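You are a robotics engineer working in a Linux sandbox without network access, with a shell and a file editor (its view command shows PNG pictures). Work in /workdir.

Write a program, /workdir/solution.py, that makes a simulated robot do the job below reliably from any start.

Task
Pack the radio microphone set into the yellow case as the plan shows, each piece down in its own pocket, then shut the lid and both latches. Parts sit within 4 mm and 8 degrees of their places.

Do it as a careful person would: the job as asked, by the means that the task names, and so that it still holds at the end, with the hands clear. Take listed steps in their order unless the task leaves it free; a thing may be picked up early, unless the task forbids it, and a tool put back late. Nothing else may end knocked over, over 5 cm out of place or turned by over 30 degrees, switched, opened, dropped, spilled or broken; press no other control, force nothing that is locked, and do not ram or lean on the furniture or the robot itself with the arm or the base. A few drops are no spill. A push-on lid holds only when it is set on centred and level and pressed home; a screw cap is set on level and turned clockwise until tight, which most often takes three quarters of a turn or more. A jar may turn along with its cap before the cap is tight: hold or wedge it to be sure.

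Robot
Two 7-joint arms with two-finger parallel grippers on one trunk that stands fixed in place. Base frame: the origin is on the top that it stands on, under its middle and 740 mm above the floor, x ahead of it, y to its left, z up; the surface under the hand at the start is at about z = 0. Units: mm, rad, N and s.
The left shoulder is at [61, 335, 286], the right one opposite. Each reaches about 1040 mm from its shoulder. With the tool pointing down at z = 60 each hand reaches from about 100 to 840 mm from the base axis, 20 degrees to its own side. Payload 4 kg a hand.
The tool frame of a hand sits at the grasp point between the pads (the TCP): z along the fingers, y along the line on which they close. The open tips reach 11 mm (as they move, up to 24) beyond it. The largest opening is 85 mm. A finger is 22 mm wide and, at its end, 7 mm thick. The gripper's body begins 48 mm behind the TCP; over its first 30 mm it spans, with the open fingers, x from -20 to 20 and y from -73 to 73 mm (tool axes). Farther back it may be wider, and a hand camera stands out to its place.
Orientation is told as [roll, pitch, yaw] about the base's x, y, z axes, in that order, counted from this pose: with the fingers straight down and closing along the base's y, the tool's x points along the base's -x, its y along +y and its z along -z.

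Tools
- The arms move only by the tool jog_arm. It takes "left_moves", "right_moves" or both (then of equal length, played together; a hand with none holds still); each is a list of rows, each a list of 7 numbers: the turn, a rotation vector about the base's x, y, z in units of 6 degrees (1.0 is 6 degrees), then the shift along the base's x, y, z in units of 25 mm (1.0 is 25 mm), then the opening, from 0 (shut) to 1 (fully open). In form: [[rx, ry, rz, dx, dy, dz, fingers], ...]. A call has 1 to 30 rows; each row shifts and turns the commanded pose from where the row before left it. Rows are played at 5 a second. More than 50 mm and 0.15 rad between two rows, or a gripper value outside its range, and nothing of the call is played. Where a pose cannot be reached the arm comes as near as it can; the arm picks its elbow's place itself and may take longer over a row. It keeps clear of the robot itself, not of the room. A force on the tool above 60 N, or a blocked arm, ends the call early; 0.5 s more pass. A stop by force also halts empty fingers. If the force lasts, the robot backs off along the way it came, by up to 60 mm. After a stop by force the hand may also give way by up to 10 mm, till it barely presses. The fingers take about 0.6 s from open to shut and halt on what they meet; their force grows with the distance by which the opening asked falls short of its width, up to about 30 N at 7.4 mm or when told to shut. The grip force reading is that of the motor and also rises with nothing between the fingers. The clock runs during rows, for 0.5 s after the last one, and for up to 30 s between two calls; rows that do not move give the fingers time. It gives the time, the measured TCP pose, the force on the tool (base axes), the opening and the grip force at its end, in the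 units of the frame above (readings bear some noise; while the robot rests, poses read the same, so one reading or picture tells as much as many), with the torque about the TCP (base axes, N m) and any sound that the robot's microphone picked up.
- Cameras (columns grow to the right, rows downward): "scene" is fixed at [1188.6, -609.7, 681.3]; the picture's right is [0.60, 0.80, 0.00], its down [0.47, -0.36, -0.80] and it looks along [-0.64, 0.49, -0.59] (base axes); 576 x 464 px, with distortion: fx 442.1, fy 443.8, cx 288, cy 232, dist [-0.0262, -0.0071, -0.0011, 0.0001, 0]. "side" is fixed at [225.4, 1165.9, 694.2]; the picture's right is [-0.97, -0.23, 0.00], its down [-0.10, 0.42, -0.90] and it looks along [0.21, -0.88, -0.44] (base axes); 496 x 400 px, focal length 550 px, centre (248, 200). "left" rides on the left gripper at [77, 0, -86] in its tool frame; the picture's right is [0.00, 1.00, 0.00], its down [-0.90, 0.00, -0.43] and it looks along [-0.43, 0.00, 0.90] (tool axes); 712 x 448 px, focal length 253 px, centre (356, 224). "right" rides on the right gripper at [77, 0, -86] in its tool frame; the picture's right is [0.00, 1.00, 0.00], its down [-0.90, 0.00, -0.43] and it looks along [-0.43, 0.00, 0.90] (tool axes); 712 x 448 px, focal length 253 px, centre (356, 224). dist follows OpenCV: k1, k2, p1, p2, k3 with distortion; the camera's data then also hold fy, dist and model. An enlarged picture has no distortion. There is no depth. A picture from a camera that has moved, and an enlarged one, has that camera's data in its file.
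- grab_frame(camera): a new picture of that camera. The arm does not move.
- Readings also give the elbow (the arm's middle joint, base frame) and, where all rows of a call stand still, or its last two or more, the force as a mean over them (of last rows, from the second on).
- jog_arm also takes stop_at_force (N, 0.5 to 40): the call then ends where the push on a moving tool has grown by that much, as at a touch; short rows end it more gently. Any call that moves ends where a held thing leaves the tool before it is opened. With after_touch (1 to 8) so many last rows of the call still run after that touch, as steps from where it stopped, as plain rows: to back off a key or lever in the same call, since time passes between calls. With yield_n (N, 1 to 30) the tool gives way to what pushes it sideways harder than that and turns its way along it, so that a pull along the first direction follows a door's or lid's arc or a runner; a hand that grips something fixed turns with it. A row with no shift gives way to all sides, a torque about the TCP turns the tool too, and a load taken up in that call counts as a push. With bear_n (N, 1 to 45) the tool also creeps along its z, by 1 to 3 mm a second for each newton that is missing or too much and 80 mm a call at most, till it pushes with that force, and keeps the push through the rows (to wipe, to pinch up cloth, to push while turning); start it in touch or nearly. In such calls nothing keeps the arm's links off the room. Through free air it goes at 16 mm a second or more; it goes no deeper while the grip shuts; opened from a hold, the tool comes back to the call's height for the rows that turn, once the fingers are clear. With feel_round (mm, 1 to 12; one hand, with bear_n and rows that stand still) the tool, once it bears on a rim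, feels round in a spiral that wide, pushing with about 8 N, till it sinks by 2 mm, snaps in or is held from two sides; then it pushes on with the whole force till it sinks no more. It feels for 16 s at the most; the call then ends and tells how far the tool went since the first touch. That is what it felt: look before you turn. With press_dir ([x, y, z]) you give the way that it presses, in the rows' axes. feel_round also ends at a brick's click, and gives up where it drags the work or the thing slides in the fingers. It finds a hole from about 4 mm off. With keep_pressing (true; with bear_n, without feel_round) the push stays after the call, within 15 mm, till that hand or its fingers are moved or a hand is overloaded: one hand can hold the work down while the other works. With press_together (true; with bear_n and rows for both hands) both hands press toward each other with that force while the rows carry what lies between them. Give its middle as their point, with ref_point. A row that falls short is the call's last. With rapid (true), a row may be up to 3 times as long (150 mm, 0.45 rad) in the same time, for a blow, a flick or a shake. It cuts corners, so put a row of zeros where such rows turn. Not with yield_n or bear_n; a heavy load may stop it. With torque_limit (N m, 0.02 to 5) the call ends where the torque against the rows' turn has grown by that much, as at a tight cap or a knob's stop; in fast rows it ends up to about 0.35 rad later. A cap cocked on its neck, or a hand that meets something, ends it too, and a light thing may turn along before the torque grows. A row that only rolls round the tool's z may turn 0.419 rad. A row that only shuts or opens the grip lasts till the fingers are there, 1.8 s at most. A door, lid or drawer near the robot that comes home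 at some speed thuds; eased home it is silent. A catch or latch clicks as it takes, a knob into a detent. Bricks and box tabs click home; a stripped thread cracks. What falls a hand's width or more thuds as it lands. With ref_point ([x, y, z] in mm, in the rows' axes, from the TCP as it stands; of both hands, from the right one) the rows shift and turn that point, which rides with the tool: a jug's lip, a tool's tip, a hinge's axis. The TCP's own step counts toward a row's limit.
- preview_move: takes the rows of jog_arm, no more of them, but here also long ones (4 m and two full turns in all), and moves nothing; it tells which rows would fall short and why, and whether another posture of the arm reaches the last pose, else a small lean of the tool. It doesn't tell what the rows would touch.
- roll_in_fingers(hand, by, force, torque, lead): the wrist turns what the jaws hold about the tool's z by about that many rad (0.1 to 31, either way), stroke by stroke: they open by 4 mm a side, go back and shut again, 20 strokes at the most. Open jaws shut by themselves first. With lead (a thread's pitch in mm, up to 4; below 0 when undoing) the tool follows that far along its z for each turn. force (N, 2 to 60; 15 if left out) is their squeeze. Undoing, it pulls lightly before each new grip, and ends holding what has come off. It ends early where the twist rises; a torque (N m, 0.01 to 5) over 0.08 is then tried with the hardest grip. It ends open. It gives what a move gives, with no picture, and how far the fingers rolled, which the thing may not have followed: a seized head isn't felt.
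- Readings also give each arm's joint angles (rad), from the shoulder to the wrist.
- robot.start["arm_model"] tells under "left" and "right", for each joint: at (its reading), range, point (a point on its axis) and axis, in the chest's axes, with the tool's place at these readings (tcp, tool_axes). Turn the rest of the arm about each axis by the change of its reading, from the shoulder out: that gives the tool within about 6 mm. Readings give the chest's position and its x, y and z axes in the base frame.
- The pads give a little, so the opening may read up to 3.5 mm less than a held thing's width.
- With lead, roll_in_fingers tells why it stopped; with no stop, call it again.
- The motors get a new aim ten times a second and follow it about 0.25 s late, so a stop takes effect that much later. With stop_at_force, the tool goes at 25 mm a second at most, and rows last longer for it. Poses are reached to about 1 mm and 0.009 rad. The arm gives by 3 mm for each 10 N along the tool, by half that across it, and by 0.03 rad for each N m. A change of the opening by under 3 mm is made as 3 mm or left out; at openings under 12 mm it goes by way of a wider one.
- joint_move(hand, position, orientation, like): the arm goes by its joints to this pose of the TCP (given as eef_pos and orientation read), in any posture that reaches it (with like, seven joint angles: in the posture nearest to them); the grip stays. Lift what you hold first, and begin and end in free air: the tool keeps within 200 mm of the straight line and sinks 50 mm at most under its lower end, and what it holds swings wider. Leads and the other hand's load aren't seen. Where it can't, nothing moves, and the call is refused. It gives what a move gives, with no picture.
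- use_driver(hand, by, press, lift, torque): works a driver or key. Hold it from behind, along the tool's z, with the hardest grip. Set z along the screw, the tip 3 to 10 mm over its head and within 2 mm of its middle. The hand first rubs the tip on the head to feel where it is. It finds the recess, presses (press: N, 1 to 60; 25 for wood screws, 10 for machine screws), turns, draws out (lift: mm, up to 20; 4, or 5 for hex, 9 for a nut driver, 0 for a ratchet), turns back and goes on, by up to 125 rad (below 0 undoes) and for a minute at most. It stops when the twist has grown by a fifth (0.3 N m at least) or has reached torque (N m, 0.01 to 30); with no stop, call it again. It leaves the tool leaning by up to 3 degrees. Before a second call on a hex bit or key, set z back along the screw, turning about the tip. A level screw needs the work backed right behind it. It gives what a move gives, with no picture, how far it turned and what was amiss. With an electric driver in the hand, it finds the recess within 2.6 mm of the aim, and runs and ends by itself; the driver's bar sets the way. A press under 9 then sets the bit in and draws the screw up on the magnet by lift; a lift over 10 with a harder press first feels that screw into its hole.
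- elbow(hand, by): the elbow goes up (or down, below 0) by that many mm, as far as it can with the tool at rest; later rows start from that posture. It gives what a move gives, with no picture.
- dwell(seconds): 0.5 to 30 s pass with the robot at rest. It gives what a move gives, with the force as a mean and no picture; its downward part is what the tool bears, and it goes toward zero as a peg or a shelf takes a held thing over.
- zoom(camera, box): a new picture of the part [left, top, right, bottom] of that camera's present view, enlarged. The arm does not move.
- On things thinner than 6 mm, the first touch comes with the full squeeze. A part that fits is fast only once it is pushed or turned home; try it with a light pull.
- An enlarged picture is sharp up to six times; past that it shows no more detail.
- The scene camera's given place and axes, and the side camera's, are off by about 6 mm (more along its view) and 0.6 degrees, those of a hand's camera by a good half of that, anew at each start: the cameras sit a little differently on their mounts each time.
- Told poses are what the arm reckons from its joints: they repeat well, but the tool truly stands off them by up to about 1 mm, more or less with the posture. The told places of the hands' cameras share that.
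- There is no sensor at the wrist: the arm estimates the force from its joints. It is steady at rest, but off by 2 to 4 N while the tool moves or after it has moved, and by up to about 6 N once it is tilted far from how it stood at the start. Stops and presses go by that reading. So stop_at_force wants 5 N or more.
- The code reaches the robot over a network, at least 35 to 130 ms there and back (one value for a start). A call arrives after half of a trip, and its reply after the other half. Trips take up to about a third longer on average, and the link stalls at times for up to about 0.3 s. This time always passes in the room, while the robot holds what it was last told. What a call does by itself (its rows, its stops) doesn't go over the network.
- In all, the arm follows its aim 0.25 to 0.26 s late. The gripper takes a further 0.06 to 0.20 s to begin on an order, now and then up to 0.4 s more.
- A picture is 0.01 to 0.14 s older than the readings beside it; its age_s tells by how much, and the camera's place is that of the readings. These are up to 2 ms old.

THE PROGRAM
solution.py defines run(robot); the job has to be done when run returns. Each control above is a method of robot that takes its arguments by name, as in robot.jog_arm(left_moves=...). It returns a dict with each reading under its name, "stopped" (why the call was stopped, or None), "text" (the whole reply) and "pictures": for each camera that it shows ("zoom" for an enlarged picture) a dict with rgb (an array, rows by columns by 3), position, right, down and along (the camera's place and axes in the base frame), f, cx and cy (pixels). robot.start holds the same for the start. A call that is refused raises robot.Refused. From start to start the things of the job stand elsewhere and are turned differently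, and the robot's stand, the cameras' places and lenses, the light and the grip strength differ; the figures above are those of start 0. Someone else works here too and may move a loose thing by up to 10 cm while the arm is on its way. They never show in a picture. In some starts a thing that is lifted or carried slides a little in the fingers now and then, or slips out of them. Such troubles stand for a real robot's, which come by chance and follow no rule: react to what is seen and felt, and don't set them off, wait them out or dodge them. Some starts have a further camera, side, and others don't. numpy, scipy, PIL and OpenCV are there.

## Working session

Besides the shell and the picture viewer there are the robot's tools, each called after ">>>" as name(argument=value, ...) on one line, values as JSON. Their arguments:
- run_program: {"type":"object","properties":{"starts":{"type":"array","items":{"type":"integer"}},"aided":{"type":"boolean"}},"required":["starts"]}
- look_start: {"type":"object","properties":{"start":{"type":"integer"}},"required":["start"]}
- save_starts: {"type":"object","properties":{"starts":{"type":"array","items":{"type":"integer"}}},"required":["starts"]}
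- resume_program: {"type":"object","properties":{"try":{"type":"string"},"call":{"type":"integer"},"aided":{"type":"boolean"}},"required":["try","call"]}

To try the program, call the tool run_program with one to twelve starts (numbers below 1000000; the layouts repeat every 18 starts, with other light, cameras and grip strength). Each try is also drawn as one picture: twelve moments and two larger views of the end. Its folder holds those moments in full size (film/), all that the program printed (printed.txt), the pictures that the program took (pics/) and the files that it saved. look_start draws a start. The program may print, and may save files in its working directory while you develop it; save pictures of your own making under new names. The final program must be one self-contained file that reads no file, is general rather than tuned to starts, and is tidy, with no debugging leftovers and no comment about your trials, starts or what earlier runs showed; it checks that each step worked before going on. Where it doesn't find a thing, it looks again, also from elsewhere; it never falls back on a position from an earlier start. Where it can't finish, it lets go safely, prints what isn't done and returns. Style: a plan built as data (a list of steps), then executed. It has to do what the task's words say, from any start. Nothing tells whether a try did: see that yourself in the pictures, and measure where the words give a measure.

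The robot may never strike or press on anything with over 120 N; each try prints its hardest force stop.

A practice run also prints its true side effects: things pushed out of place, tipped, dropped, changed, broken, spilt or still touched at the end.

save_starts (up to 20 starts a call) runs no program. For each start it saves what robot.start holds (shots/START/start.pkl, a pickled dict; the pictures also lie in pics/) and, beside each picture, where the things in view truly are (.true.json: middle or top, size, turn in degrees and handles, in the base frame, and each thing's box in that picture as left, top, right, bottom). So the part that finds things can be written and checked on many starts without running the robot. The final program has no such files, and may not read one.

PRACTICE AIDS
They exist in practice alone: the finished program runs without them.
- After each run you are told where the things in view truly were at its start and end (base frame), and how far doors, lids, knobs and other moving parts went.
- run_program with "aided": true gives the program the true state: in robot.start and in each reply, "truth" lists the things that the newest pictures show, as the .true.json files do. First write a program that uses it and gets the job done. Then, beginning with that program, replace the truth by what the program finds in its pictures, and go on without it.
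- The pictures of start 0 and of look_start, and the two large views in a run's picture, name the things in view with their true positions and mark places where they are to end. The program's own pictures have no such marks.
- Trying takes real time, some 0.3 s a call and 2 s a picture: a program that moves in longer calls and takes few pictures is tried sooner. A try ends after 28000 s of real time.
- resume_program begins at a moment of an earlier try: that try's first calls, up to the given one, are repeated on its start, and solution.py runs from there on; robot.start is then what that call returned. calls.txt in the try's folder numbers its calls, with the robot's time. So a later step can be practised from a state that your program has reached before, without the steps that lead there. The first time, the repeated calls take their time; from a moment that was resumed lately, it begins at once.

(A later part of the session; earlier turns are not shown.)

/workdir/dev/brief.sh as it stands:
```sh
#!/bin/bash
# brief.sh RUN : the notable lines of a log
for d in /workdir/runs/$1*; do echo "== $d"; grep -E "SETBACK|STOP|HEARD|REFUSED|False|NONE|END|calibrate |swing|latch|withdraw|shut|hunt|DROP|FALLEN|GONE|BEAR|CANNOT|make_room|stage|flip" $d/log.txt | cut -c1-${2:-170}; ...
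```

>>> run_program(starts=[41,46,51], aided=true)

```text
start 41: the program ran to its end; ended at 3346 s after 1848 calls; force stops 0; side effects: none; picture: runs/021_start41/film.png
truly, at the start (base frame, mm): yellow case middle [431.0, -134.0, 31.0], turned 135.0 degrees; radio receiver middle [582.0, -405.0, 32.0], turned 77.0 degrees; mains adapter middle [186.0, -42.0, 28.0], turned -126.0 degrees; lapel tin middle [108.0, 47.0, 26.0], turned 3.0 degrees; red belt pack middle [229.0, 24.0, 33.0], turned 126.0 degrees; blue belt pack middle [800.0, -347.0, 33.0], turned 26.0 degrees; spare cell middle [645.0, -246.0, 29.0], turned 64.0 degrees; spare cell middle [438.0, 117.0, 29.0], turned -118.0 degrees; windshield middle [564.0, -28.0, 30.0], turned 125.0 degrees; windshield middle [231.0, 205.0, 30.0], turned -134.0 degrees; red vocal microphone middle [793.0, -235.0, 19.0], turned -47.0 degrees; blue vocal microphone middle [330.0, 211.0, 19.0], turned 137.0 degrees; yellow case lid middle [302.0, -263.0, 183.0], turned to 100.0 degrees (shut 0.0, open 100.0); yellow case right latch middle [480.0, 56.0, 23.0], turned to 70.0 degrees (shut 0.0, open 70.0); yellow case left latch middle [622.0, -85.0, 23.0], turned to 70.0 degrees (shut 0.0, open 70.0); packing plan middle [460.0, -635.0, 133.0], turned 138.0 degrees
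truly, at the end (base frame, mm): yellow case middle [431.0, -134.0, 31.0], turned 135.0 degrees; radio receiver middle [430.0, -240.0, 58.0], turned 136.0 degrees; mains adapter middle [344.0, -155.0, 54.0], turned 135.0 degrees; lapel tin middle [294.0, -103.0, 52.0], turned 135.0 degrees; red belt pack middle [493.0, -229.0, 59.0], turned 135.0 degrees; blue belt pack middle [440.0, -175.0, 59.0], turned 135.0 degrees; spare cell middle [386.0, -121.0, 55.0], turned 135.0 degrees; spare cell middle [340.0, -74.0, 55.0], turned 135.0 degrees; windshield middle [370.0, -29.0, 56.0], turned -99.0 degrees; windshield middle [575.0, -159.0, 56.0], turned 67.0 degrees; red vocal microphone middle [482.0, -141.0, 54.0], turned -45.0 degrees; blue vocal microphone middle [462.0, -47.0, 54.0], turned 135.0 degrees; packing plan middle [460.0, -635.0, 133.0], turned 138.0 degrees
truly, parts that move: yellow case lid turns from 0 (shut) to 100 (open) degrees: 100 at the start, -0 to 100 on the way, -0 at the end; yellow case right latch turns from 0 (shut) to 70 (open) degrees: 70 at the start, -0 to 70 on the way, 0 at the end; yellow case left latch turns from 0 (shut) to 70 (open) degrees: 70 at the start, -0 to 70 on the way, 0 at the end
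fill the rear microphone pocket if that is easy: injected
free the right hand: the red microphone has slipped out of the fingers
fill the adapter pocket if that is easy: injected
free the left hand: the mains adapter has slipped out of the fingers
fill the adapter pocket if that is easy: the fingers missed the mains adapter
fill the tin pocket if that is easy: injected
free the left hand: the lapel tin has slipped out of the fingers
fill the receiver pocket if that is easy: the case is not where it was
fill the receiver pocket if that is easy: the case is not where it was
fill the outer cell pocket if that is easy: injected
free the right hand: the spare cell has slipped out of the fingers
fill the inner cell pocket if that is easy: the right hand was stopped (stopped in row 6 (right hand): the held thing left the tool; the commanded pose is now the measured one)
free the right hand: the spare cell has slipped out of the fingers
fill the inner cell pocket if that is easy: the right hand was stopped (stopped in row 13 (right hand): the held thing left the tool; the commanded pose is now the measured one)
free the right hand: the spare cell has slipped out of the fingers
fill the inner cell pocket if that is easy: injected
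free the right hand: the spare cell has slipped out of the fingers
fill the outer belt pack pocket if that is easy: injected
free the right hand: the red belt pack has slipped out of the fingers
fill the outer belt pack pocket if that is easy: not found: red belt pack
fill the outer belt pack pocket if that is easy: not where it was: red belt pack
park a hand: the right hand has no clear way
fill the left windshield pocket: injected
free the right hand: the windshield has slipped out of the fingers
fill the inner belt pack pocket: injected
free the right hand: the blue belt pack has slipped out of the fingers
The set is packed, and the lid and both latches are shut.

start 46: the program ran to its end; ended at 1895 s after 1056 calls; force stops 0; side effects: none; picture: runs/021_start46/film.png
truly, at the start (base frame, mm): yellow case middle [396.0, -99.0, 31.0], turned 135.0 degrees; radio receiver middle [511.0, -391.0, 32.0], turned -48.0 degrees; mains adapter middle [180.0, 186.0, 28.0], turned -45.0 degrees; lapel tin middle [81.0, -73.0, 26.0], turned 100.0 degrees; red belt pack middle [130.0, 128.0, 33.0], turned 109.0 degrees; blue belt pack middle [570.0, -19.0, 33.0], turned 30.0 degrees; spare cell middle [600.0, -186.0, 29.0], turned 110.0 degrees; spare cell middle [402.0, 129.0, 29.0], turned 53.0 degrees; windshield middle [674.0, -284.0, 30.0], turned -21.0 degrees; windshield middle [194.0, 39.0, 30.0], turned -100.0 degrees; red vocal microphone middle [736.0, -189.0, 19.0], turned -35.0 degrees; blue vocal microphone middle [293.0, 218.0, 19.0], turned 141.0 degrees; packing plan middle [436.0, -549.0, 133.0], turned 133.0 degrees; yellow case lid middle [267.0, -228.0, 183.0], turned to 100.0 degrees (shut 0.0, open 100.0); yellow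 case right latch middle [445.0, 91.0, 23.0], turned to 70.0 degrees (shut 0.0, open 70.0); yellow case left latch middle [586.0, -50.0, 23.0], turned to 70.0 degrees (shut 0.0, open 70.0)
truly, at the end (base frame, mm): yellow case middle [396.0, -99.0, 31.0], turned 135.0 degrees; radio receiver middle [205.0, 49.0, 32.0], turned -135.0 degrees; mains adapter middle [310.0, -120.0, 54.0], turned 135.0 degrees; lapel tin middle [84.0, -136.0, 26.0], turned 102.0 degrees; red belt pack middle [130.0, 128.0, 33.0], turned 109.0 degrees; blue belt pack middle [570.0, -19.0, 33.0], turned 30.0 degrees; spare cell middle [600.0, -186.0, 29.0], turned 110.0 degrees; spare cell middle [402.0, 129.0, 29.0], turned 53.0 degrees; windshield middle [671.0, -268.0, 30.0], turned -132.0 degrees; windshield middle [333.0, 5.0, 56.0], turned 7.0 degrees; red vocal microphone middle [439.0, -149.0, 65.0], turned 11.0 degrees; blue vocal microphone middle [427.0, -11.0, 54.0], turned 135.0 degrees; packing plan middle [436.0, -549.0, 133.0], turned 133.0 degrees; yellow case lid middle [267.0, -228.0, 184.0], turned to 99.7 degrees (shut 0.0, open 100.0)
truly, parts that move: yellow case lid turns from 0 (shut) to 100 (open) degrees: 100 at the start, 99.6 to 100 on the way, 99.7 at the end; yellow case right latch turns from 0 (shut) to 70 (open) degrees: 70 at the start, 70 to 70 on the way, 70 at the end; yellow case left latch turns from 0 (shut) to 70 (open) degrees: 70 at the start, 70 to 70 on the way, 70 at the end
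e rear microphone pocket: the receiver cannot be set down
free the left hand: there is no place for the receiver
free the left hand: there is no place for the receiver
free the left hand: there is no place for the receiver
recover: the receiver cannot be set down
free the left hand: there is no place for the receiver
free the left hand: there is no place for the receiver
free the left hand: there is no place for the receiver
fill the rear microphone pocket: the receiver cannot be set down
free the left hand: there is no place for the receiver
free the left hand: there is no place for the receiver
free the left hand: there is no place for the receiver
recover: the receiver cannot be set down
free the left hand: there is no place for the receiver
free the left hand: there is no place for the receiver
free the left hand: there is no place for the receiver
fill the rear microphone pocket: the receiver cannot be set down
free the left hand: there is no place for the receiver
free the left hand: there is no place for the receiver
free the left hand: there is no place for the receiver
recover: the receiver cannot be set down
free the left hand: there is no place for the receiver
free the left hand: there is no place for the receiver
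free the left hand: there is no place for the receiver
fill the rear microphone pocket: the receiver cannot be set down
free the left hand: there is no place for the receiver
free the left hand: there is no place for the receiver
free the left hand: there is no place for the receiver
recover: the receiver cannot be set down
free the left hand: there is no place for the receiver
free the left hand: there is no place for the receiver
free the left hand: there is no place for the receiver
fill the rear microphone pocket: the receiver cannot be set down
free the left hand: there is no place for the receiver
free the left hand: there is no place for the receiver
free the left hand: there is no place for the receiver
recover: the receiver cannot be set down
Not done: fill the rear microphone pocket, fill the front microphone pocket, fill the right windshield pocket, fill the left windshield pocket, fill the adapter pocket, fill the tin pocket, fill the receiver pocket, fill the outer cell pocket, fill the inner cell pocket, fill the outer belt pack pocket, fill the inner belt pack pocket, check the pockets, shut the lid, raise the left latch, raise the right latch, press the left latch home, press the right latch home, take the hands clear

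start 51: the program ran to its end; ended at 2504 s after 1322 calls; force stops 0; side effects: none; picture: runs/021_start51/film.png
truly, at the start (base frame, mm): yellow case middle [400.0, -98.0, 31.0], turned 135.0 degrees; radio receiver middle [506.0, -346.0, 32.0], turned -81.0 degrees; mains adapter middle [176.0, 40.0, 28.0], turned -4.0 degrees; lapel tin middle [41.0, 195.0, 26.0], turned -4.0 degrees; red belt pack middle [250.0, 80.0, 33.0], turned -177.0 degrees; blue belt pack middle [616.0, -468.0, 33.0], turned -61.0 degrees; spare cell middle [720.0, -172.0, 29.0], turned -130.0 degrees; spare cell middle [111.0, 89.0, 29.0], turned 3.0 degrees; windshield middle [632.0, -93.0, 30.0], turned 63.0 degrees; windshield middle [419.0, 145.0, 30.0], turned -55.0 degrees; red vocal microphone middle [669.0, -318.0, 19.0], turned -45.0 degrees; blue vocal microphone middle [248.0, 215.0, 19.0], turned 138.0 degrees; yellow case lid middle [271.0, -226.0, 183.0], turned to 100.0 degrees (shut 0.0, open 100.0); yellow case right latch middle [450.0, 92.0, 23.0], turned to 70.0 degrees (shut 0.0, open 70.0); yellow case left latch middle [591.0, -49.0, 23.0], turned to 70.0 degrees (shut 0.0, open 70.0)
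truly, at the end (base frame, mm): yellow case middle [400.0, -98.0, 31.0], turned 135.0 degrees; radio receiver middle [400.0, -207.0, 69.0], turned 134.0 degrees; mains adapter middle [314.0, -119.0, 54.0], turned 134.0 degrees; lapel tin middle [263.0, -66.0, 52.0], turned 135.0 degrees; red belt pack middle [463.0, -192.0, 59.0], turned 135.0 degrees; blue belt pack middle [409.0, -137.0, 59.0], turned 135.0 degrees; spare cell middle [356.0, -83.0, 55.0], turned 136.0 degrees; spare cell middle [307.0, -36.0, 55.0], turned 135.0 degrees; windshield middle [542.0, -123.0, 56.0], turned -40.0 degrees; windshield middle [287.0, 52.0, 19.0], turned -46.0 degrees; red vocal microphone middle [453.0, -104.0, 54.0], turned -45.0 degrees; blue vocal microphone middle [432.0, -10.0, 54.0], turned 135.0 degrees; packing plan middle [438.0, -599.0, 133.0], turned 138.0 degrees; yellow case lid middle [271.0, -226.0, 183.0], turned to 100.0 degrees (shut 0.0, open 100.0)
truly, parts that move: yellow case lid turns from 0 (shut) to 100 (open) degrees: 100 at the start, 100 to 100 on the way, 100 at the end; yellow case right latch turns from 0 (shut) to 70 (open) degrees: 70 at the start, 70 to 70 on the way, 70 at the end; yellow case left latch turns from 0 (shut) to 70 (open) degrees: 70 at the start, 70 to 70 on the way, 70 at the end
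fill the rear microphone pocket if that is easy: injected
free the right hand: the red microphone has slipped out of the fingers
fill the front microphone pocket if that is easy: injected
free the left hand: the blue microphone has slipped out of the fingers
fill the right windshield pocket if that is easy: injected
free the left hand: the windshield has slipped out of the fingers
fill the right windshield pocket if that is easy: the left hand was stopped (stopped in row 1 (left hand): the held thing left the tool; the commanded pose is now the measured one)
free the left hand: the windshield has slipped out of the fingers
fill the right windshield pocket if that is easy: the fingers touched something at the blue microphone
fill the adapter pocket if that is easy: injected
free the left hand: the mains adapter has slipped out of the fingers
fill the tin pocket if that is easy: injected
free the right hand: the lapel tin has slipped out of the fingers
fill the receiver pocket if that is easy: injected
free the right hand: the receiver has slipped out of the fingers
fill the outer cell pocket if that is easy: injected
free the left hand: the spare cell has slipped out of the fingers
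fill the inner cell pocket if that is easy: injected
free the right hand: the spare cell has slipped out of the fingers
fill the inner belt pack pocket if that is easy: injected
free the right hand: the blue belt pack has slipped out of the fingers
fill the right windshield pocket: the fingers touched something at the blue microphone
fill the right windshield pocket: no hand has room to move the windshield
fill the right windshield pocket: no hand has room to move the windshield
fill the right windshield pocket: no hand has room to move the windshield
fill the right windshield pocket: no hand has room to move the windshield
fill the right windshield pocket: no hand has room to move the windshield
Not done: fill the right windshield pocket, fill the left windshield pocket, fill the adapter pocket, fill the tin pocket, fill the receiver pocket, fill the outer cell pocket, fill the inner cell pocket, fill the outer belt pack pocket, fill the inner belt pack pocket, check the pockets, shut the lid, raise the left latch, raise the right latch, press the left latch home, press the right latch home, take the hands clear
```

```bash
cd /workdir; bash dev/brief.sh 021_start41 210
```

```text
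== /workdir/runs/021_start41
[5 12s] swing_out  
[10 24s] swing_out  
[16 31s] hunt_case  
[47 90s] calibrate support 0.83 3521 
[101 170s] DROP red microphone [-81. -46.]
[101 170s] insert SETBACK injected
[102 170s] watch_load SETBACK the red microphone has slipped out of the fingers
[128 221s] match_fallen   FALLEN #[26, 27, 28] red microphone near [ 492. -165.   75.] 0.81 shown 0.94 [ 507. -164.   63.] up [ 0.01 -0.99  0.16] err [ 2.1  0.2 -0.5] 0.2 tilt 30 cpu 40.4
[128 221s] inspect   FALLEN -> red microphone turns 3 pocket None lean 0 err [ 2.1  0.2 -0.5] 0.2 tilt 30 cpu 40.7
[128 221s] choose NONE cpu 1.9
[128 221s] restage stage False red microphone cpu 1.9
[128 221s] make_room  
[128 221s] choose NONE 
[195 337s] choose NONE cpu 1.6
[217 366s] DROP mains adapter [26. 80.]
[217 366s] insert SETBACK injected
[218 366s] watch_load SETBACK the mains adapter has slipped out of the fingers
[243 412s] match_fallen   FALLEN #[40, 41, 42] mains adapter near [ 353. -173.   75.] 0.89 shown 0.96 [ 358. -173.   75.] up [-0. -0.  1.] err [ 2.1  0.1 -0.9] 0.4 tilt 0 cpu 16.9
[243 412s] inspect   FALLEN -> mains adapter turns 3 pocket None lean 0 err [ 2.1  0.1 -0.9] 0.4 tilt 0 cpu 17.3
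[267 467s] set_down stage at [330. 212.  28.] up [0. 0. 1.] 
[267 467s] restage stage True mains adapter cpu 6.4
[290 505s] take SETBACK the fingers missed the mains adapter
[357 598s] DROP lapel tin [122.  33.]
[357 598s] insert SETBACK injected
[358 598s] watch_load SETBACK the lapel tin has slipped out of the fingers
[371 625s] visit SETBACK no hand gets a view of the place
[371 625s] visit SETBACK no hand gets a view of the place
[371 625s] visit SETBACK no hand gets a view of the place
[371 625s] visit SETBACK no hand gets a view of the place
[371 625s] inspect   FALLEN -> mains adapter turns 3 pocket adapter pocket lean 0 err [ 2.3 -1.8 -0. ] 0.2 tilt 0 
[389 664s] match_fallen   FALLEN #[57, 58, 59] lapel tin near [ -40. -141.   30.] 0.30 shown 0.99 [ -24. -151.   72.] up [-1.   -0.07 -0.03] err [-347.4  -78.1   -2.3] -137.3 tilt 0 cpu 14.2
[389 664s] inspect   FALLEN -> mains adapter turns 3 pocket adapter pocket lean 0 err [ 2.3 -1.8 -0. ] 0.2 tilt 0 cpu 14.8
[407 710s] match_fallen   FALLEN #[61, 62, 63] lapel tin near [314. -59.  75.] 0.72 shown 1.00 [325. -75.  71.] up [-0.01 -0.01  1.  ] err [ 1.6 -1.9 -2.9] 0.0 tilt 0 cpu 14.6
[407 710s] inspect   FALLEN -> lapel tin turns 3 pocket None lean 1 err [ 1.6 -1.9 -2.9] 0.0 tilt 0 cpu 15.3
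[432 779s] set_down stage at [109.  46.  26.] up [0. 0. 1.] 
[432 779s] restage stage True lapel tin cpu 28.5
[502 896s] see_case   #74 False 0.47/149 case [ 431.6 -133. ] 135.00 err [0.6 1. ] 0.0 
[506 899s] see_case   #75 False 0.34/248 case [ 431.6 -133. ] 135.00 err [0.6 1. ] 0.0 
[506 899s] see_case   #75 False 0.42/180 case [ 429.6 -129. ] 134.87 err [-1.4  5. ] -0.1 
[506 899s] hunt_case  
[506 899s] insert SETBACK the case is not where it was
[520 918s] set_down stage at [ 585. -405.   32.] up [0. 0. 1.] 
[555 973s] see_case   #82 False 0.40/186 case [ 430.3 -131.8] 135.05 err [-0.7  2.2] 0.1 
[559 976s] see_case   #83 False 0.35/239 case [ 430.3 -131.8] 135.05 err [-0.7  2.2] 0.1 
[559 976s] see_case   #83 False 0.43/211 case [ 431.3 -130.8] 136.92 err [0.3 3.2] 1.9 
[559 976s] hunt_case  
[559 976s] insert SETBACK the case is not where it was
[573 996s] set_down stage at [ 585. -405.   32.] up [0. 0. 1.] 
[615 1084s] bear   BEAR [ 427.5 -235.1   95.3] F [-6.4 -8.1  5.4] : [-3.8, 4.9, -5.4] ches 
[644 1122s] DROP spare cell [ 81. -18.]
[644 1122s] insert SETBACK injected
[645 1122s] watch_load SETBACK the spare cell has slipped out of the fingers
[665 1157s] match_fallen   FALLEN #[96, 97, 98] spare cell near [394. -81.  75.] 0.74 shown 1.00 [395. -78.  77.] up [-0.  0.  1.] err [ 1.7 -0.2 -0.2] -179.4 tilt 0 cpu 17.3
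[665 1157s] inspect   FALLEN -> spare cell turns 3 pocket None lean 0 err [ 1.7 -0.2 -0.2] 0.6 tilt 0 cpu 17.7
[689 1218s] set_down stage at [ 585. -405.   29.] up [0. 0. 1.] 
[689 1218s] restage stage True spare cell cpu 11.9
[743 1302s]   STOP jog_arm stopped in row 6 (right hand): the held thing left the tool; the commanded pose is now the measured one
[743 1302s] take SETBACK the right hand was stopped (stopped in row 6 (right hand): the held thing left the tool; the commanded pose is now the measured one)
[744 1302s] watch_load SETBACK the spare cell has slipped out of the fingers
[770 1351s] match_fallen   FALLEN #[111, 112, 113] spare cell near [ 694. -198.   30.] 0.79 shown 1.00 [ 699. -198.    8.] up [ 0.06 -1.   -0.01] err [ 2.3 -0.6 -1.7] -179.6 tilt 90 cpu 15.7
[770 1351s] inspect   FALLEN -> spare cell turns 1 pocket None lean 90 err [ 2.3 -0.6 -1.7] -179.6 tilt 90 cpu 16.1
[785 1395s]   STOP jog_arm stopped in row 13 (right hand): the held thing left the tool; the commanded pose is now the measured one
[785 1395s]   HEARD thud
[785 1395s] set_down SETBACK the right hand was stopped (stopped in row 13 (right hand): the held thing left the tool; the commanded pose is now the measured one)
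[786 1395s] watch_load SETBACK the spare cell has slipped out of the fingers
[811 1444s] match_fallen   FALLEN #[118, 119, 120] spare cell near [ 602. -390.   30.] 0.76 shown 1.00 [ 607. -387.   10.] up [ 0.04  1.   -0.06] err [ 1.7 -0.3 -0.5] 0.4 tilt 90 cpu 16.3
[811 1444s] inspect   FALLEN -> spare cell turns 1 pocket None lean 87 err [ 1.7 -0.3 -0.5] 0.4 tilt 90 cpu 16.7
[835 1495s] set_down stage at [ 585. -405.   29.] up [0. 0. 1.] 
[835 1495s] restage stage True spare cell cpu 3.4
[862 1531s] DROP spare cell [79. 34.]
[862 1531s] insert SETBACK injected
[863 1531s] watch_load SETBACK the spare cell has slipped out of the fingers
[884 1578s] match_fallen   FALLEN #[128, 129, 130] spare cell near [ 381. -138.   75.] 0.71 shown 0.97 [ 382. -138.   66.] up [ 1.   -0.01  0.  ] err [ 1.8 -0.5  0.3] 145.6 tilt 90 cpu 11.6
[884 1578s] inspect   FALLEN -> spare cell turns 3 pocket None lean 90 err [ 1.8 -0.5  0.3] 145.6 tilt 90 cpu 11.9
[909 1632s] set_down stage at [ 585. -405.   18.] up [1. 0. 0.] 
[909 1632s] restage stage True spare cell cpu 7.4
[927 1661s] match_fallen   FALLEN #[135, 136, 137] spare cell near [ 587. -404.   30.] 0.72 shown 1.00 [ 587. -404.   17.] up [-1.   -0.01  0.02] err [ 1.6 -1.1 -0.9] -112.3 tilt 90 cpu 12.4
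[927 1661s] inspect   FALLEN -> spare cell turns 1 pocket None lean 89 err [ 1.6 -1.1 -0.9] 67.7 tilt 90 cpu 12.6
[951 1705s] set_down stage at [ 585. -405.   18.] up [1. 0. 0.] 
[951 1705s] restage stage True spare cell cpu 4.9
[970 1740s] match_fallen   FALLEN #[142, 143, 144] spare cell near [ 586. -404.   30.] 0.75 shown 1.00 [ 586. -404.   16.] up [-1.    0.01 -0.01] err [ 1.3 -0.3 -1.6] 139.4 tilt 90 cpu 12.2
[970 1740s] inspect   FALLEN -> spare cell turns 1 pocket None lean 90 err [ 1.3 -0.3 -1.6] -40.6 tilt 90 cpu 12.5
[996 1798s] set_down stage at [ 585. -405.   29.] up [0. 0. 1.] 
[996 1798s] restage stage True spare cell cpu 3.0
[1055 1873s] DROP red belt pack [-84.  77.]
[1055 1873s] insert SETBACK injected
[1056 1873s] watch_load SETBACK the red belt pack has slipped out of the fingers
[1065 1893s] visit SETBACK no hand gets a view of the place
[1065 1893s] visit SETBACK no hand gets a view of the place
[1065 1893s] visit SETBACK no hand gets a view of the place
[1065 1893s] visit SETBACK no hand gets a view of the place
[1065 1893s] inspect   FALLEN -> spare cell turns 3 pocket inner cell pocket lean 0 err [ 1.1  1.  -0. ] 0.1 tilt 0 
[1079 1925s] visit SETBACK no hand gets a view of the place
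[1079 1925s] visit SETBACK no hand gets a view of the place
[1079 1925s] visit SETBACK no hand gets a view of the place
[1079 1925s] visit SETBACK no hand gets a view of the place
[1079 1925s] inspect   FALLEN -> spare cell turns 3 pocket inner cell pocket lean 0 err [ 1.1  1.  -0. ] 0.1 tilt 0 
[1096 1965s] visit SETBACK no hand gets a view of the place
[1096 1965s] visit SETBACK no hand gets a view of the place
[1096 1965s] visit SETBACK no hand gets a view of the place
[1096 1965s] visit SETBACK no hand gets a view of the place
[1096 1965s] inspect   FALLEN -> spare cell turns 3 pocket inner cell pocket lean 0 err [ 1.1  1.  -0. ] 0.1 tilt 0 
[1101 1976s] visit SETBACK no hand gets a view of the place
[1101 1976s] visit SETBACK no hand gets a view of the place
[1101 1976s] visit SETBACK no hand gets a view of the place
[1101 1976s] visit SETBACK no hand gets a view of the place
[1101 1976s] inspect   FALLEN -> spare cell turns 3 pocket inner cell pocket lean 0 err [ 1.1  1.  -0. ] 0.1 tilt 0 
[1124 2030s] survey SETBACK not found: red belt pack
[1132 2044s] visit SETBACK no hand gets a view of the place
[1132 2044s] visit SETBACK no hand gets a view of the place
[1132 2044s] visit SETBACK no hand gets a view of the place
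[1132 2044s] visit SETBACK no hand gets a view of the place
[1132 2044s] inspect   FALLEN -> spare cell turns 3 pocket inner cell pocket lean 0 err [ 1.1  1.  -0. ] 0.1 tilt 0 
[1137 2055s] visit SETBACK no hand gets a view of the place
[1146 2068s] visit SETBACK no hand gets a view of the place
[1146 2068s] match_fallen   FALLEN #[168, 169] red belt pack near [ 409. -249.   75.] 0.58 shown 1.00 [ 438. -248.  125.] up [ 1.    0.01 -0.  ] err [ 4.  -3.4  2.2] -121.8 tilt 0 cpu 9.9
[1146 2068s] inspect   FALLEN -> red belt pack turns 3 pocket None lean 90 err [ 4.  -3.4  2.2] -121.8 tilt 0 cpu 10.2
[1152 2101s] review SETBACK not where it was: red belt pack
[1184 2174s] set_down stage at [ 585. -405.   33.] up [0. 0. 1.] 
[1184 2174s] restage stage True red belt pack cpu 9.7
[1202 2206s] match_fallen   FALLEN #[175, 176, 177] red belt pack near [ 588. -403.   30.] 0.81 shown 1.00 [ 587. -402.   28.] up [ 1. -0.  0.] err [ 1.7  0.1 -1.2] -144.3 tilt 90 cpu 21.4
[1202 2206s] inspect   FALLEN -> red belt pack turns 1 pocket None lean 90 err [ 1.7  0.1 -1.2] -144.3 tilt 90 cpu 21.8
[1227 2270s] set_down stage at [ 585. -405.   33.] up [0. 0. 1.] 
[1227 2270s] restage stage True red belt pack cpu 3.4
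[1245 2294s] match_fallen   FALLEN #[182, 183, 184] red belt pack near [ 583. -401.   30.] 0.89 shown 1.00 [ 586. -404.   32.] up [ 0.  0. -1.] err [   0.7   -0.2 -106.8] 1.1 tilt 180 cpu 16.5
[1245 2294s] inspect   FALLEN -> red belt pack turns 2 pocket None lean 180 err [   0.7   -0.2 -106.8] 1.1 tilt 180 cpu 16.7
[1269 2347s] set_down stage at [ 585. -405.   29.] up [-1.  0.  0.] 
[1269 2347s] restage stage True red belt pack cpu 2.2
[1289 2386s] match_fallen   FALLEN #[189, 190, 191] red belt pack near [ 586. -404.   30.] 0.86 shown 0.93 [ 586. -405.   29.] up [ 1.  0. -0.] err [ 1.3  0.5 -0.4] -83.1 tilt 90 cpu 16.0
[1289 2386s] inspect   FALLEN -> red belt pack turns 1 pocket None lean 90 err [ 1.3  0.5 -0.4] -83.1 tilt 90 cpu 16.3
[1313 2436s] set_down stage at [ 585. -405.   33.] up [0. 0. 1.] 
[1313 2436s] restage stage True red belt pack cpu 2.4
[1349 2476s] choose NONE 
[1373 2510s] set_down stage at [ 585. -405.   19.] up [0. 0. 1.] 
[1373 2510s] restage stage True red microphone cpu 3.6
[1394 2537s] match_fallen   FALLEN #[203, 204, 205] red microphone near [ 595. -421.   30.] 0.87 shown 0.97 [ 594. -404.   18.] up [ 0.04 -0.03  1.  ] err [ 0.9  0.9 -1.3] -0.3 tilt 2 cpu 39.6
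[1394 2537s] inspect   FALLEN -> red microphone turns 0 pocket None lean 2 err [0.9 0.9 0. ] -0.3 tilt 2 cpu 39.9
[1440 2645s]   STOP jog_arm stopped in row 1 (right hand): the held thing left the tool; the commanded pose is now the measured one
[1454 2668s] DROP windshield [-135.  -29.]
[1454 2668s] insert SETBACK injected
[1455 2668s] watch_load SETBACK the windshield has slipped out of the fingers
[1479 2704s] match_fallen   FALLEN #[213, 214, 215] windshield near [ 475. -248.   75.] 0.00 shown 0.00 None up None  cpu 5.0
[1479 2704s] inspect   FALLEN -> red microphone turns 3 pocket rear microphone pocket lean 15 err [ 1.6 -1.4 -0.5] 0.1 tilt 15 cpu 5.3
[1492 2728s] match_fallen   FALLEN #[216, 217, 218] windshield near [ 639. -292.   30.] 0.84 shown 1.00 [ 637. -294.   18.] up [ 1.    0.   -0.04] err [ 1.   0.  -0.6] 92.5 tilt 93 cpu 9.0
[1492 2728s] inspect   FALLEN -> windshield turns 1 pocket None lean 92 err [ 1.   0.  -0.6] 92.5 tilt 93 cpu 9.3
[1501 2749s]   STOP jog_arm stopped in row 1 (right hand): the held thing left the tool; the commanded pose is now the measured one
[1516 2770s] set_down stage at [ 585. -405.   21.] up [1. 0. 0.] 
[1516 2770s] restage stage True windshield cpu 2.6
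[1533 2797s] match_fallen   FALLEN #[222, 223, 224] windshield near [ 583. -402.   30.] 0.87 shown 0.90 [ 584. -404.   18.] up [ 0.54  0.84 -0.03] err [ 1.4  0.2 -0.9] 178.6 tilt 93 cpu 7.7
[1533 2797s] inspect   FALLEN -> windshield turns 1 pocket None lean 92 err [ 1.4  0.2 -0.9] 178.6 tilt 93 cpu 8.0
[1557 2839s] set_down stage at [ 585. -405.   30.] up [0. 0. 1.] 
[1557 2839s] restage stage True windshield cpu 4.7
[1575 2871s] match_fallen   FALLEN #[228, 229, 230] windshield near [ 585. -405.   30.] 0.89 shown 0.98 [ 586. -404.   30.] up [-0.    0.01  1.  ] err [2.1 0.1 0.3] 158.7 tilt 0 cpu 7.8
[1575 2871s] inspect   FALLEN -> windshield turns 0 pocket None lean 0 err [ 2.1  0.1 -0. ] 158.7 tilt 0 cpu 8.1
[1635 2975s] DROP blue belt pack [-15.  -1.]
[1635 2975s] insert SETBACK injected
[1636 2975s] watch_load SETBACK the blue belt pack has slipped out of the fingers
[1660 3032s] match_fallen   FALLEN #[238, 239, 240] blue belt pack near [ 428. -169.   75.] 0.82 shown 0.99 [ 428. -167.   77.] up [-0.05  0.7   0.71] err [ 1.6 -0.4 -1.8] -179.7 tilt 44 cpu 18.1
[1660 3032s] inspect   FALLEN -> blue belt pack turns 3 pocket None lean 44 err [ 1.6 -0.4 -1.8] 0.3 tilt 44 cpu 18.5
[1685 3093s] set_down stage at [232. 206.  33.] up [0. 0. 1.] 
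[1685 3093s] restage stage True blue belt pack cpu 8.2
[1741 3178s] swing_lid  
[1746 3189s] see_shut_case 0.99 case [ 434.  -135.2] 135.17 err [ 3.  -1.2] 0.2 
[1761 3216s] raise_latch  
[1775 3235s] raise_latch  
[1791 3267s] bear   BEAR [ 454.8 -212.3  131.8] F [-9.1 -7.3 34.9]  
[1799 3275s]   HEARD click
[1802 3278s]   STOP jog_arm stopped in row 2 (right hand): the held thing left the tool; the commanded pose is now the measured one
[1810 3291s] press_latch  
[1825 3316s] bear   BEAR [ 355.9 -113.7  131.8] F [-6.5 -8.2 35.3]  
[1834 3326s]   HEARD click
[1845 3340s] press_latch  
[1848 3346s] END cpu 551 pics 251
```

```bash
cd /workdir && bash dev/brief.sh 021_start46 210 | awk '!seen[substr($0,index($0,"]"))]++' | head -90
```

```text
== /workdir/runs/021_start46
[5 12s] swing_out  
[16 32s] hunt_case  
[47 92s] calibrate support 0.82 3701 
[114 196s] DROP red microphone [-82. -24.]
[114 196s] insert SETBACK injected
[115 196s] watch_load SETBACK the red microphone has slipped out of the fingers
[139 241s] match_fallen   FALLEN #[32, 33, 34] red microphone near [ 445. -132.   75.] 0.77 shown 0.97 [ 460. -132.   67.] up [0.04 0.01 1.  ] err [1.4 0.1 0. ] 0.2 tilt 60 cpu 40.2
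[139 241s] inspect   FALLEN -> red microphone turns 3 pocket None lean 2 err [1.4 0.1 0. ] 0.2 tilt 60 cpu 40.6
[139 241s] choose NONE cpu 2.5
[139 241s] restage stage False red microphone cpu 2.6
[139 241s] make_room  
[139 241s] choose NONE 
[181 321s]   STOP jog_arm stopped in row 2 (right hand): the held thing left the tool; the commanded pose is now the measured one
[181 321s] take SETBACK the right hand was stopped (stopped in row 2 (right hand): the held thing left the tool; the commanded pose is now the measured one)
[196 342s] set_down stage at [194.  39.  30.] up [0. 0. 1.] 
[222 398s] match_fallen   FALLEN #[43, 44, 45] windshield near [193.  38.  30.] 0.89 shown 1.00 [193.  39.  30.] up [ 0.   -0.01  1.  ] err [-0.2 -0.3 -0.2] -147.5 tilt 0 cpu 8.2
[222 398s] inspect   FALLEN -> windshield turns 0 pocket None lean 0 err [-0.2 -0.3  0. ] -147.5 tilt 0 cpu 8.5
[244 440s] DROP windshield [120. -37.]
[245 440s] watch_load SETBACK the windshield has slipped out of the fingers
[270 495s] match_fallen   FALLEN #[49, 50, 51] windshield near [333.  -4.  75.] 0.89 shown 0.99 [334.  -6.  64.] up [0.62 0.39 0.68] err [0.9 0.8 1. ] -4.1 tilt 48 cpu 9.3
[270 495s] inspect   FALLEN -> windshield turns 3 pocket None lean 47 err [0.9 0.8 1. ] -4.1 tilt 48 cpu 9.7
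[294 537s] restage stage True windshield cpu 4.1
[312 568s] match_fallen   FALLEN #[55, 56, 57] windshield near [192.  40.  30.] 0.88 shown 1.00 [193.  40.  31.] up [-0.   -0.01  1.  ] err [0.  0.5 1.4] -139.7 tilt 0 cpu 9.2
[312 568s] inspect   FALLEN -> windshield turns 0 pocket None lean 0 err [0.  0.5 0. ] -139.7 tilt 0 cpu 9.5
[371 672s] DROP windshield [-170.  -99.]
[399 723s] match_fallen   FALLEN #[65, 66, 67] windshield near [ 611. -181.   30.] 0.77 shown 0.98 [ 605. -177.   77.] up [-0.79 -0.6  -0.13] err [-0.3 -0.5 -0.3] -12.4 tilt 94 cpu 9.1
[399 723s] inspect   FALLEN -> windshield turns 3 pocket None lean 97 err [-0.3 -0.5 -0.3] -12.4 tilt 94 cpu 9.5
[425 777s] set_down stage at [ 675. -284.   30.] up [0. 0. 1.] 
[425 777s] restage stage True windshield cpu 5.3
[442 805s] match_fallen   FALLEN #[71, 72, 73] windshield near [ 675. -283.   30.] 0.88 shown 0.91 [ 675. -283.   31.] up [0.   0.01 1.  ] err [ 0.6 -0.1  1. ] -97.5 tilt 0 cpu 9.2
[442 805s] inspect   FALLEN -> windshield turns 0 pocket None lean 0 err [ 0.6 -0.1  0. ] -97.5 tilt 0 cpu 9.6
[469 861s] bear   BEAR [ 537.  -125.5   90.6] F [2.4 0.1 6.2] : [-2.3, -1.2, -9.0] che 
[475 866s] see_case   #78 False 0.45/110 case [395.2 -98.9] 134.92 err [-0.8  0.1] -0.1 
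[489 877s] see_case   #81 False 0.44/90 case [394.8 -98.7] 134.95 err [-1.2  0.3] -0.0 
[497 884s] see_case   #83 False 0.46/107 case [395.2 -98.6] 134.97 err [-0.8  0.4] -0.0 
[501 887s] insert SETBACK the windshield does not go into the left windshield pocket
[540 952s] match_fallen   FALLEN #[88, 89, 90] windshield near [ 671. -267.   30.] 0.89 shown 1.00 [ 672. -267.   31.] up [ 0. -0.  1.] err [0.8 0.7 1.2] 128.8 tilt 0 cpu 9.4
[540 952s] inspect   FALLEN -> windshield turns 0 pocket None lean 0 err [ 0.8  0.7 -0. ] 128.8 tilt 0 cpu 9.8
[563 1000s] DROP mains adapter [ 5. 22.]
[564 1000s] watch_load SETBACK the mains adapter has slipped out of the fingers
[590 1052s] match_fallen   FALLEN #[94, 95, 96] mains adapter near [421. -76.  75.] 0.43 shown 0.97 [ 380. -105.   87.] up [-0.58  0.07 -0.81] err [ 5.   5.4 10.7] 11.2 tilt 0 cpu 19.1
[590 1052s] inspect   FALLEN -> windshield turns 0 pocket None lean 0 err [ 0.8  0.7 -0. ] 128.8 tilt 0 cpu 19.5
[620 1129s] match_fallen   FALLEN #[101, 102, 103] mains adapter near [413. -70.  75.] 0.00 shown 0.00 None up None  cpu 19.5
[620 1129s] inspect   FALLEN -> windshield turns 0 pocket None lean 0 err [ 0.8  0.7 -0. ] 128.8 tilt 0 cpu 19.9
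[633 1174s] visit SETBACK no hand gets a view of the place
[633 1174s] inspect   FALLEN -> windshield turns 0 pocket None lean 0 err [ 0.8  0.7 -0. ] 128.8 tilt 0 
[665 1235s] match_fallen   FALLEN #[111, 112, 113] mains adapter near [ 307. -110.   75.] 0.00 shown 0.00 None up None  cpu 20.4
[665 1235s] inspect   FALLEN -> windshield turns 0 pocket None lean 0 err [ 0.8  0.7 -0. ] 128.8 tilt 0 cpu 20.8
[690 1302s] match_fallen   FALLEN #[116, 117, 118] mains adapter near [372. -96.  75.] 0.51 shown 0.88 [ 375. -105.   88.] up [ 0.72  0.09 -0.69] err [-0.   5.3 12.5] -179.7 tilt 0 cpu 16.8
[690 1302s] inspect   FALLEN -> mains adapter turns 3 pocket None lean 134 err [-0.   5.3 12.5] -179.7 tilt 0 cpu 17.2
[695 1339s] review SETBACK not where it was: mains adapter
[726 1402s] set_down stage at [292. 217.  35.] up [1. 0. 0.] 
[726 1402s] restage stage True mains adapter cpu 10.5
[777 1494s] track   #128 lapel tin GONE 0.10 shown 0.70 err [-2.5 64.3 -0. ] -1.4 tilt 0 
[777 1494s] review SETBACK not where it was: lapel tin
[815 1574s] insert SETBACK the right hand fell short
[820 1582s] set_down SETBACK the right hand fell short
[835 1610s] set_down stage at [292. 217.  32.] up [0. 0. 1.] 
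[870 1672s] insert SETBACK the left hand fell short
[877 1691s] set_down SETBACK the left hand fell short
[889 1702s] set_down SETBACK something is in the way of the receiver
[902 1722s] recover SETBACK the receiver cannot be set down
[903 1722s] put_away SETBACK there is no place for the receiver
[905 1722s] pack SETBACK the receiver cannot be set down
[1056 1895s] END cpu 426 pics 291
```

```bash
cd /workdir && bash dev/brief.sh 021_start51 210 | head -120
```

```text
== /workdir/runs/021_start51
[5 12s] swing_out  
[10 24s] swing_out  
[16 31s] hunt_case  
[47 90s] calibrate support 0.84 3660 
[136 226s] DROP red microphone [-50. -31.]
[136 226s] insert SETBACK injected
[137 226s] watch_load SETBACK the red microphone has slipped out of the fingers
[161 270s] match_fallen   FALLEN #[36, 37, 38] red microphone near [441. -99.  75.] 0.86 shown 0.90 [ 450. -109.   55.] up [ 0.   -0.97 -0.25] err [ 0.9 -1.2  1. ] -0.7 tilt 10 cpu 41.4
[161 270s] inspect   FALLEN -> red microphone turns 3 pocket rear microphone pocket lean 0 err [ 0.9 -1.2  1. ] -0.7 tilt 10 cpu 41.7
[186 336s] DROP blue microphone [ 69. -93.]
[186 336s] insert SETBACK injected
[187 336s] watch_load SETBACK the blue microphone has slipped out of the fingers
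[211 383s] match_fallen   FALLEN #[42, 43, 44] blue microphone near [437.  -1.  75.] 0.77 shown 0.96 [434.  17.  73.] up [0.12 0.98 0.18] err [ 0.2  0.5 -1.5] -0.8 tilt 19 cpu 41.6
[211 383s] inspect   FALLEN -> blue microphone turns 3 pocket None lean 7 err [ 0.2  0.5 -1.5] -0.8 tilt 19 cpu 42.0
[235 446s] set_down stage at [252. 216.  19.] up [0. 0. 1.] 
[235 446s] restage stage True blue microphone cpu 4.8
[259 500s] match_fallen   FALLEN #[48, 49, 50] blue microphone near [242. 229.  30.] 0.88 shown 1.00 [256. 220.  18.] up [0.04 0.03 1.  ] err [ 0.3 -1.1 -1.2] -0.0 tilt 2 cpu 46.9
[259 500s] inspect   FALLEN -> blue microphone turns 0 pocket None lean 2 err [ 0.3 -1.1  0. ] -0.0 tilt 2 cpu 47.3
[305 608s]   STOP jog_arm stopped in row 1 (left hand): the held thing left the tool; the commanded pose is now the measured one
[319 629s] DROP windshield [121. -13.]
[319 629s] insert SETBACK injected
[320 629s] watch_load SETBACK the windshield has slipped out of the fingers
[345 676s] match_fallen   FALLEN #[58, 59, 60] windshield near [339.  10.  75.] 0.77 shown 0.85 [342.  11.  61.] up [ 0.07 -0.76  0.65] err [ 0.3  0.4 -0.4] -157.8 tilt 51 cpu 9.7
[345 676s] inspect   FALLEN -> windshield turns 3 pocket None lean 50 err [ 0.3  0.4 -0.4] -157.8 tilt 51 cpu 10.1
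[356 705s]   STOP jog_arm stopped in row 1 (left hand): the held thing left the tool; the commanded pose is now the measured one
[356 705s] take SETBACK the left hand was stopped (stopped in row 1 (left hand): the held thing left the tool; the commanded pose is now the measured one)
[362 710s] watch_load SETBACK the windshield has slipped out of the fingers
[386 748s] match_fallen   FALLEN #[65, 66, 67] windshield near [289.  55.  30.] 0.75 shown 0.71 [288.  52.  18.] up [ 1.    0.03 -0.04] err [ 0.5 -1.2 -0.6] 117.8 tilt 93 cpu 7.5
[386 748s] inspect   FALLEN -> windshield turns 1 pocket None lean 92 err [ 0.5 -1.2 -0.6] 117.8 tilt 93 cpu 7.9
[386 748s] choose NONE 
[386 748s] restage stage False windshield 
[399 787s] take SETBACK the fingers touched something at the blue microphone
[406 802s] choose NONE 
[406 802s] restage stage False windshield 
[406 802s] make_room  
[438 852s] choose NONE 
[438 852s] restage stage False windshield 
[462 907s] set_down stage at [252. 216.  30.] up [0. 0. 1.] 
[462 907s] restage stage True windshield cpu 22.3
[462 907s] make_room  cpu 22.3
[484 946s] match_fallen   FALLEN #[76, 77, 78] windshield near [252. 216.  30.] 0.86 shown 1.00 [251. 216.  30.] up [0.   0.01 1.  ] err [ 0.3 -0.4 -0.1] 178.7 tilt 0 cpu 9.5
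[484 946s] inspect   FALLEN -> windshield turns 0 pocket None lean 0 err [ 0.3 -0.4  0. ] 178.7 tilt 0 cpu 9.9
[484 946s] choose NONE 
[484 946s] restage stage False windshield 
[484 946s] make_room  
[543 1048s] DROP mains adapter [63. 80.]
[543 1048s] insert SETBACK injected
[544 1048s] watch_load SETBACK the mains adapter has slipped out of the fingers
[570 1104s] match_fallen   FALLEN #[86, 87, 88] mains adapter near [ 293. -109.   75.] 0.85 shown 0.86 [ 300. -107.   76.] up [ 0.   -0.01 -1.  ] err [1.5 1.2 0.1] -179.9 tilt 0 cpu 16.0
[570 1104s] inspect   FALLEN -> mains adapter turns 3 pocket None lean 1 err [1.5 1.2 0.1] 0.1 tilt 0 cpu 16.4
[595 1169s] set_down stage at [252. 216.  28.] up [0. 0. 1.] 
[595 1169s] restage stage True mains adapter cpu 11.0
[657 1269s] DROP lapel tin [115.  44.]
[657 1269s] insert SETBACK injected
[658 1269s] watch_load SETBACK the lapel tin has slipped out of the fingers
[684 1326s] match_fallen   FALLEN #[100, 101, 102] lapel tin near [302. -33.  75.] 0.75 shown 1.00 [289. -47.  72.] up [-0.01  0.01  1.  ] err [ 0.2 -0.9 -2. ] 179.7 tilt 0 cpu 14.1
[684 1326s] inspect   FALLEN -> lapel tin turns 3 pocket None lean 1 err [ 0.2 -0.9 -2. ] -0.3 tilt 0 cpu 14.7
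[707 1391s] set_down stage at [252. 216.  26.] up [0. 0. 1.] 
[707 1391s] restage stage True lapel tin cpu 27.6
[777 1513s] DROP receiver [-78.  34.]
[777 1513s] insert SETBACK injected
[778 1513s] watch_load SETBACK the receiver has slipped out of the fingers
[800 1555s] match_fallen   FALLEN #[114, 115, 116] receiver near [ 422. -189.   75.] 0.92 shown 0.99 [ 432. -182.   84.] up [ 0.18  0.16 -0.97] err [ 1.6 -0.3 -0.8] -0.6 tilt 14 cpu 22.8
[800 1555s] inspect   FALLEN -> receiver turns 3 pocket None lean 14 err [ 1.6 -0.3 -0.8] -0.6 tilt 14 cpu 23.1
[824 1612s] set_down stage at [ 669. -321.   32.] up [0. 0. 1.] 
[824 1612s] restage stage True receiver cpu 5.1
[888 1711s] DROP spare cell [111.  56.]
[888 1711s] insert SETBACK injected
[889 1711s] watch_load SETBACK the spare cell has slipped out of the fingers
[911 1755s] match_fallen   FALLEN #[128, 129, 130] spare cell near [325. -50.  75.] 0.82 shown 1.00 [324. -49.  77.] up [-0.   -0.01  1.  ] err [ 1.4 -0.1  0.1] 178.4 tilt 0 cpu 16.5
[911 1755s] inspect   FALLEN -> spare cell turns 3 pocket None lean 0 err [ 1.4 -0.1  0.1] -1.6 tilt 0 cpu 16.9
[938 1835s] set_down stage at [252. 216.  29.] up [0. 0. 1.] 
[938 1835s] restage stage True spare cell cpu 12.6
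[998 1920s] DROP spare cell [77. 30.]
[998 1920s] insert SETBACK injected
[999 1920s] watch_load SETBACK the spare cell has slipped out of the fingers
[1021 1960s] match_fallen   FALLEN #[142, 143, 144] spare cell near [357. -59.  75.] 0.77 shown 0.98 [356. -59.  75.] up [-0.01 -0.01  1.  ] err [ 1.  -0.8 -2.2] -0.8 tilt 0 cpu 12.5
[1021 1960s] inspect   FALLEN -> spare cell turns 3 pocket None lean 1 err [ 1.  -0.8 -2.2] -0.8 tilt 0 cpu 12.8
[1046 2021s] set_down stage at [252. 216.  29.] up [0. 0. 1.] 
[1046 2021s] restage stage True spare cell cpu 11.1
[1138 2145s] DROP blue belt pack [-22.  38.]
[1138 2145s] insert SETBACK injected
[1139 2145s] watch_load SETBACK the blue belt pack has slipped out of the fingers
[1161 2186s] match_fallen   FALLEN #[160, 161, 162] blue belt pack near [ 425. -123.   75.] 0.62 shown 1.00 [ 426. -123.   68.] up [ 0.16  0.9  -0.41] err [ 1.8 -0.6 -0. ] 179.7 tilt 66 cpu 16.2
[1161 2186s] inspect   FALLEN -> blue belt pack turns 3 pocket None lean 66 err [ 1.8 -0.6 -0. ] -0.3 tilt 66 cpu 16.5
[1186 2245s] set_down stage at [ 669. -321.   33.] up [0. 0. 1.] 
[1186 2245s] restage stage True blue belt pack cpu 6.8
[1248 2338s] set_down stage at [252. 216.  19.] up [0. 0. 1.] 
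[1248 2338s] restage stage True blue microphone cpu 4.3
[1269 2377s] match_fallen   FALLEN #[174, 175, 176] blue microphone near [239. 225.  30.] 0.91 shown 0.79 [249. 214.  18.] up [ 0.04 -0.01  1.  ] err [ 0.3 -1.3 -0.6] -0.6 tilt 2 cpu 38.5
[1269 2377s] inspect   FALLEN -> blue microphone turns 0 pocket None lean 2 err [ 0.3 -1.3  0. ] -0.6 tilt 2 cpu 38.9
[1305 2461s] choose NONE 
[1305 2461s] restage stage False windshield 
[1315 2488s] take SETBACK the fingers touched something at the blue microphone
[1322 2504s] choose NONE 
[1322 2504s] restage stage False windshield 
[1322 2504s] make_room  
[1322 2504s] choose NONE 
[1322 2504s] choose NONE 
[1322 2504s] choose NONE 
[1322 2504s] restage stage False windshield 
[1322 2504s] choose NONE 
[1322 2504s] restage stage False windshield 
[1322 2504s] choose NONE 
[1322 2504s] restage stage False windshield 
[1322 2504s] choose NONE 
[1322 2504s] restage stage False windshield 
[1322 2504s] choose NONE 
[1322 2504s] restage stage False windshield 
[1322 2504s] choose NONE 
[1322 2504s] restage stage False windshield 
[1322 2504s] pack SETBACK no hand has room to move the windshield
[1322 2504s] choose NONE 
[1322 2504s] restage stage False windshield 
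[1322 2504s] make_room  
[1322 2504s] choose NONE 
[1322 2504s] choose NONE 
[1322 2504s] choose NONE 
[1322 2504s] restage stage False windshield 
```

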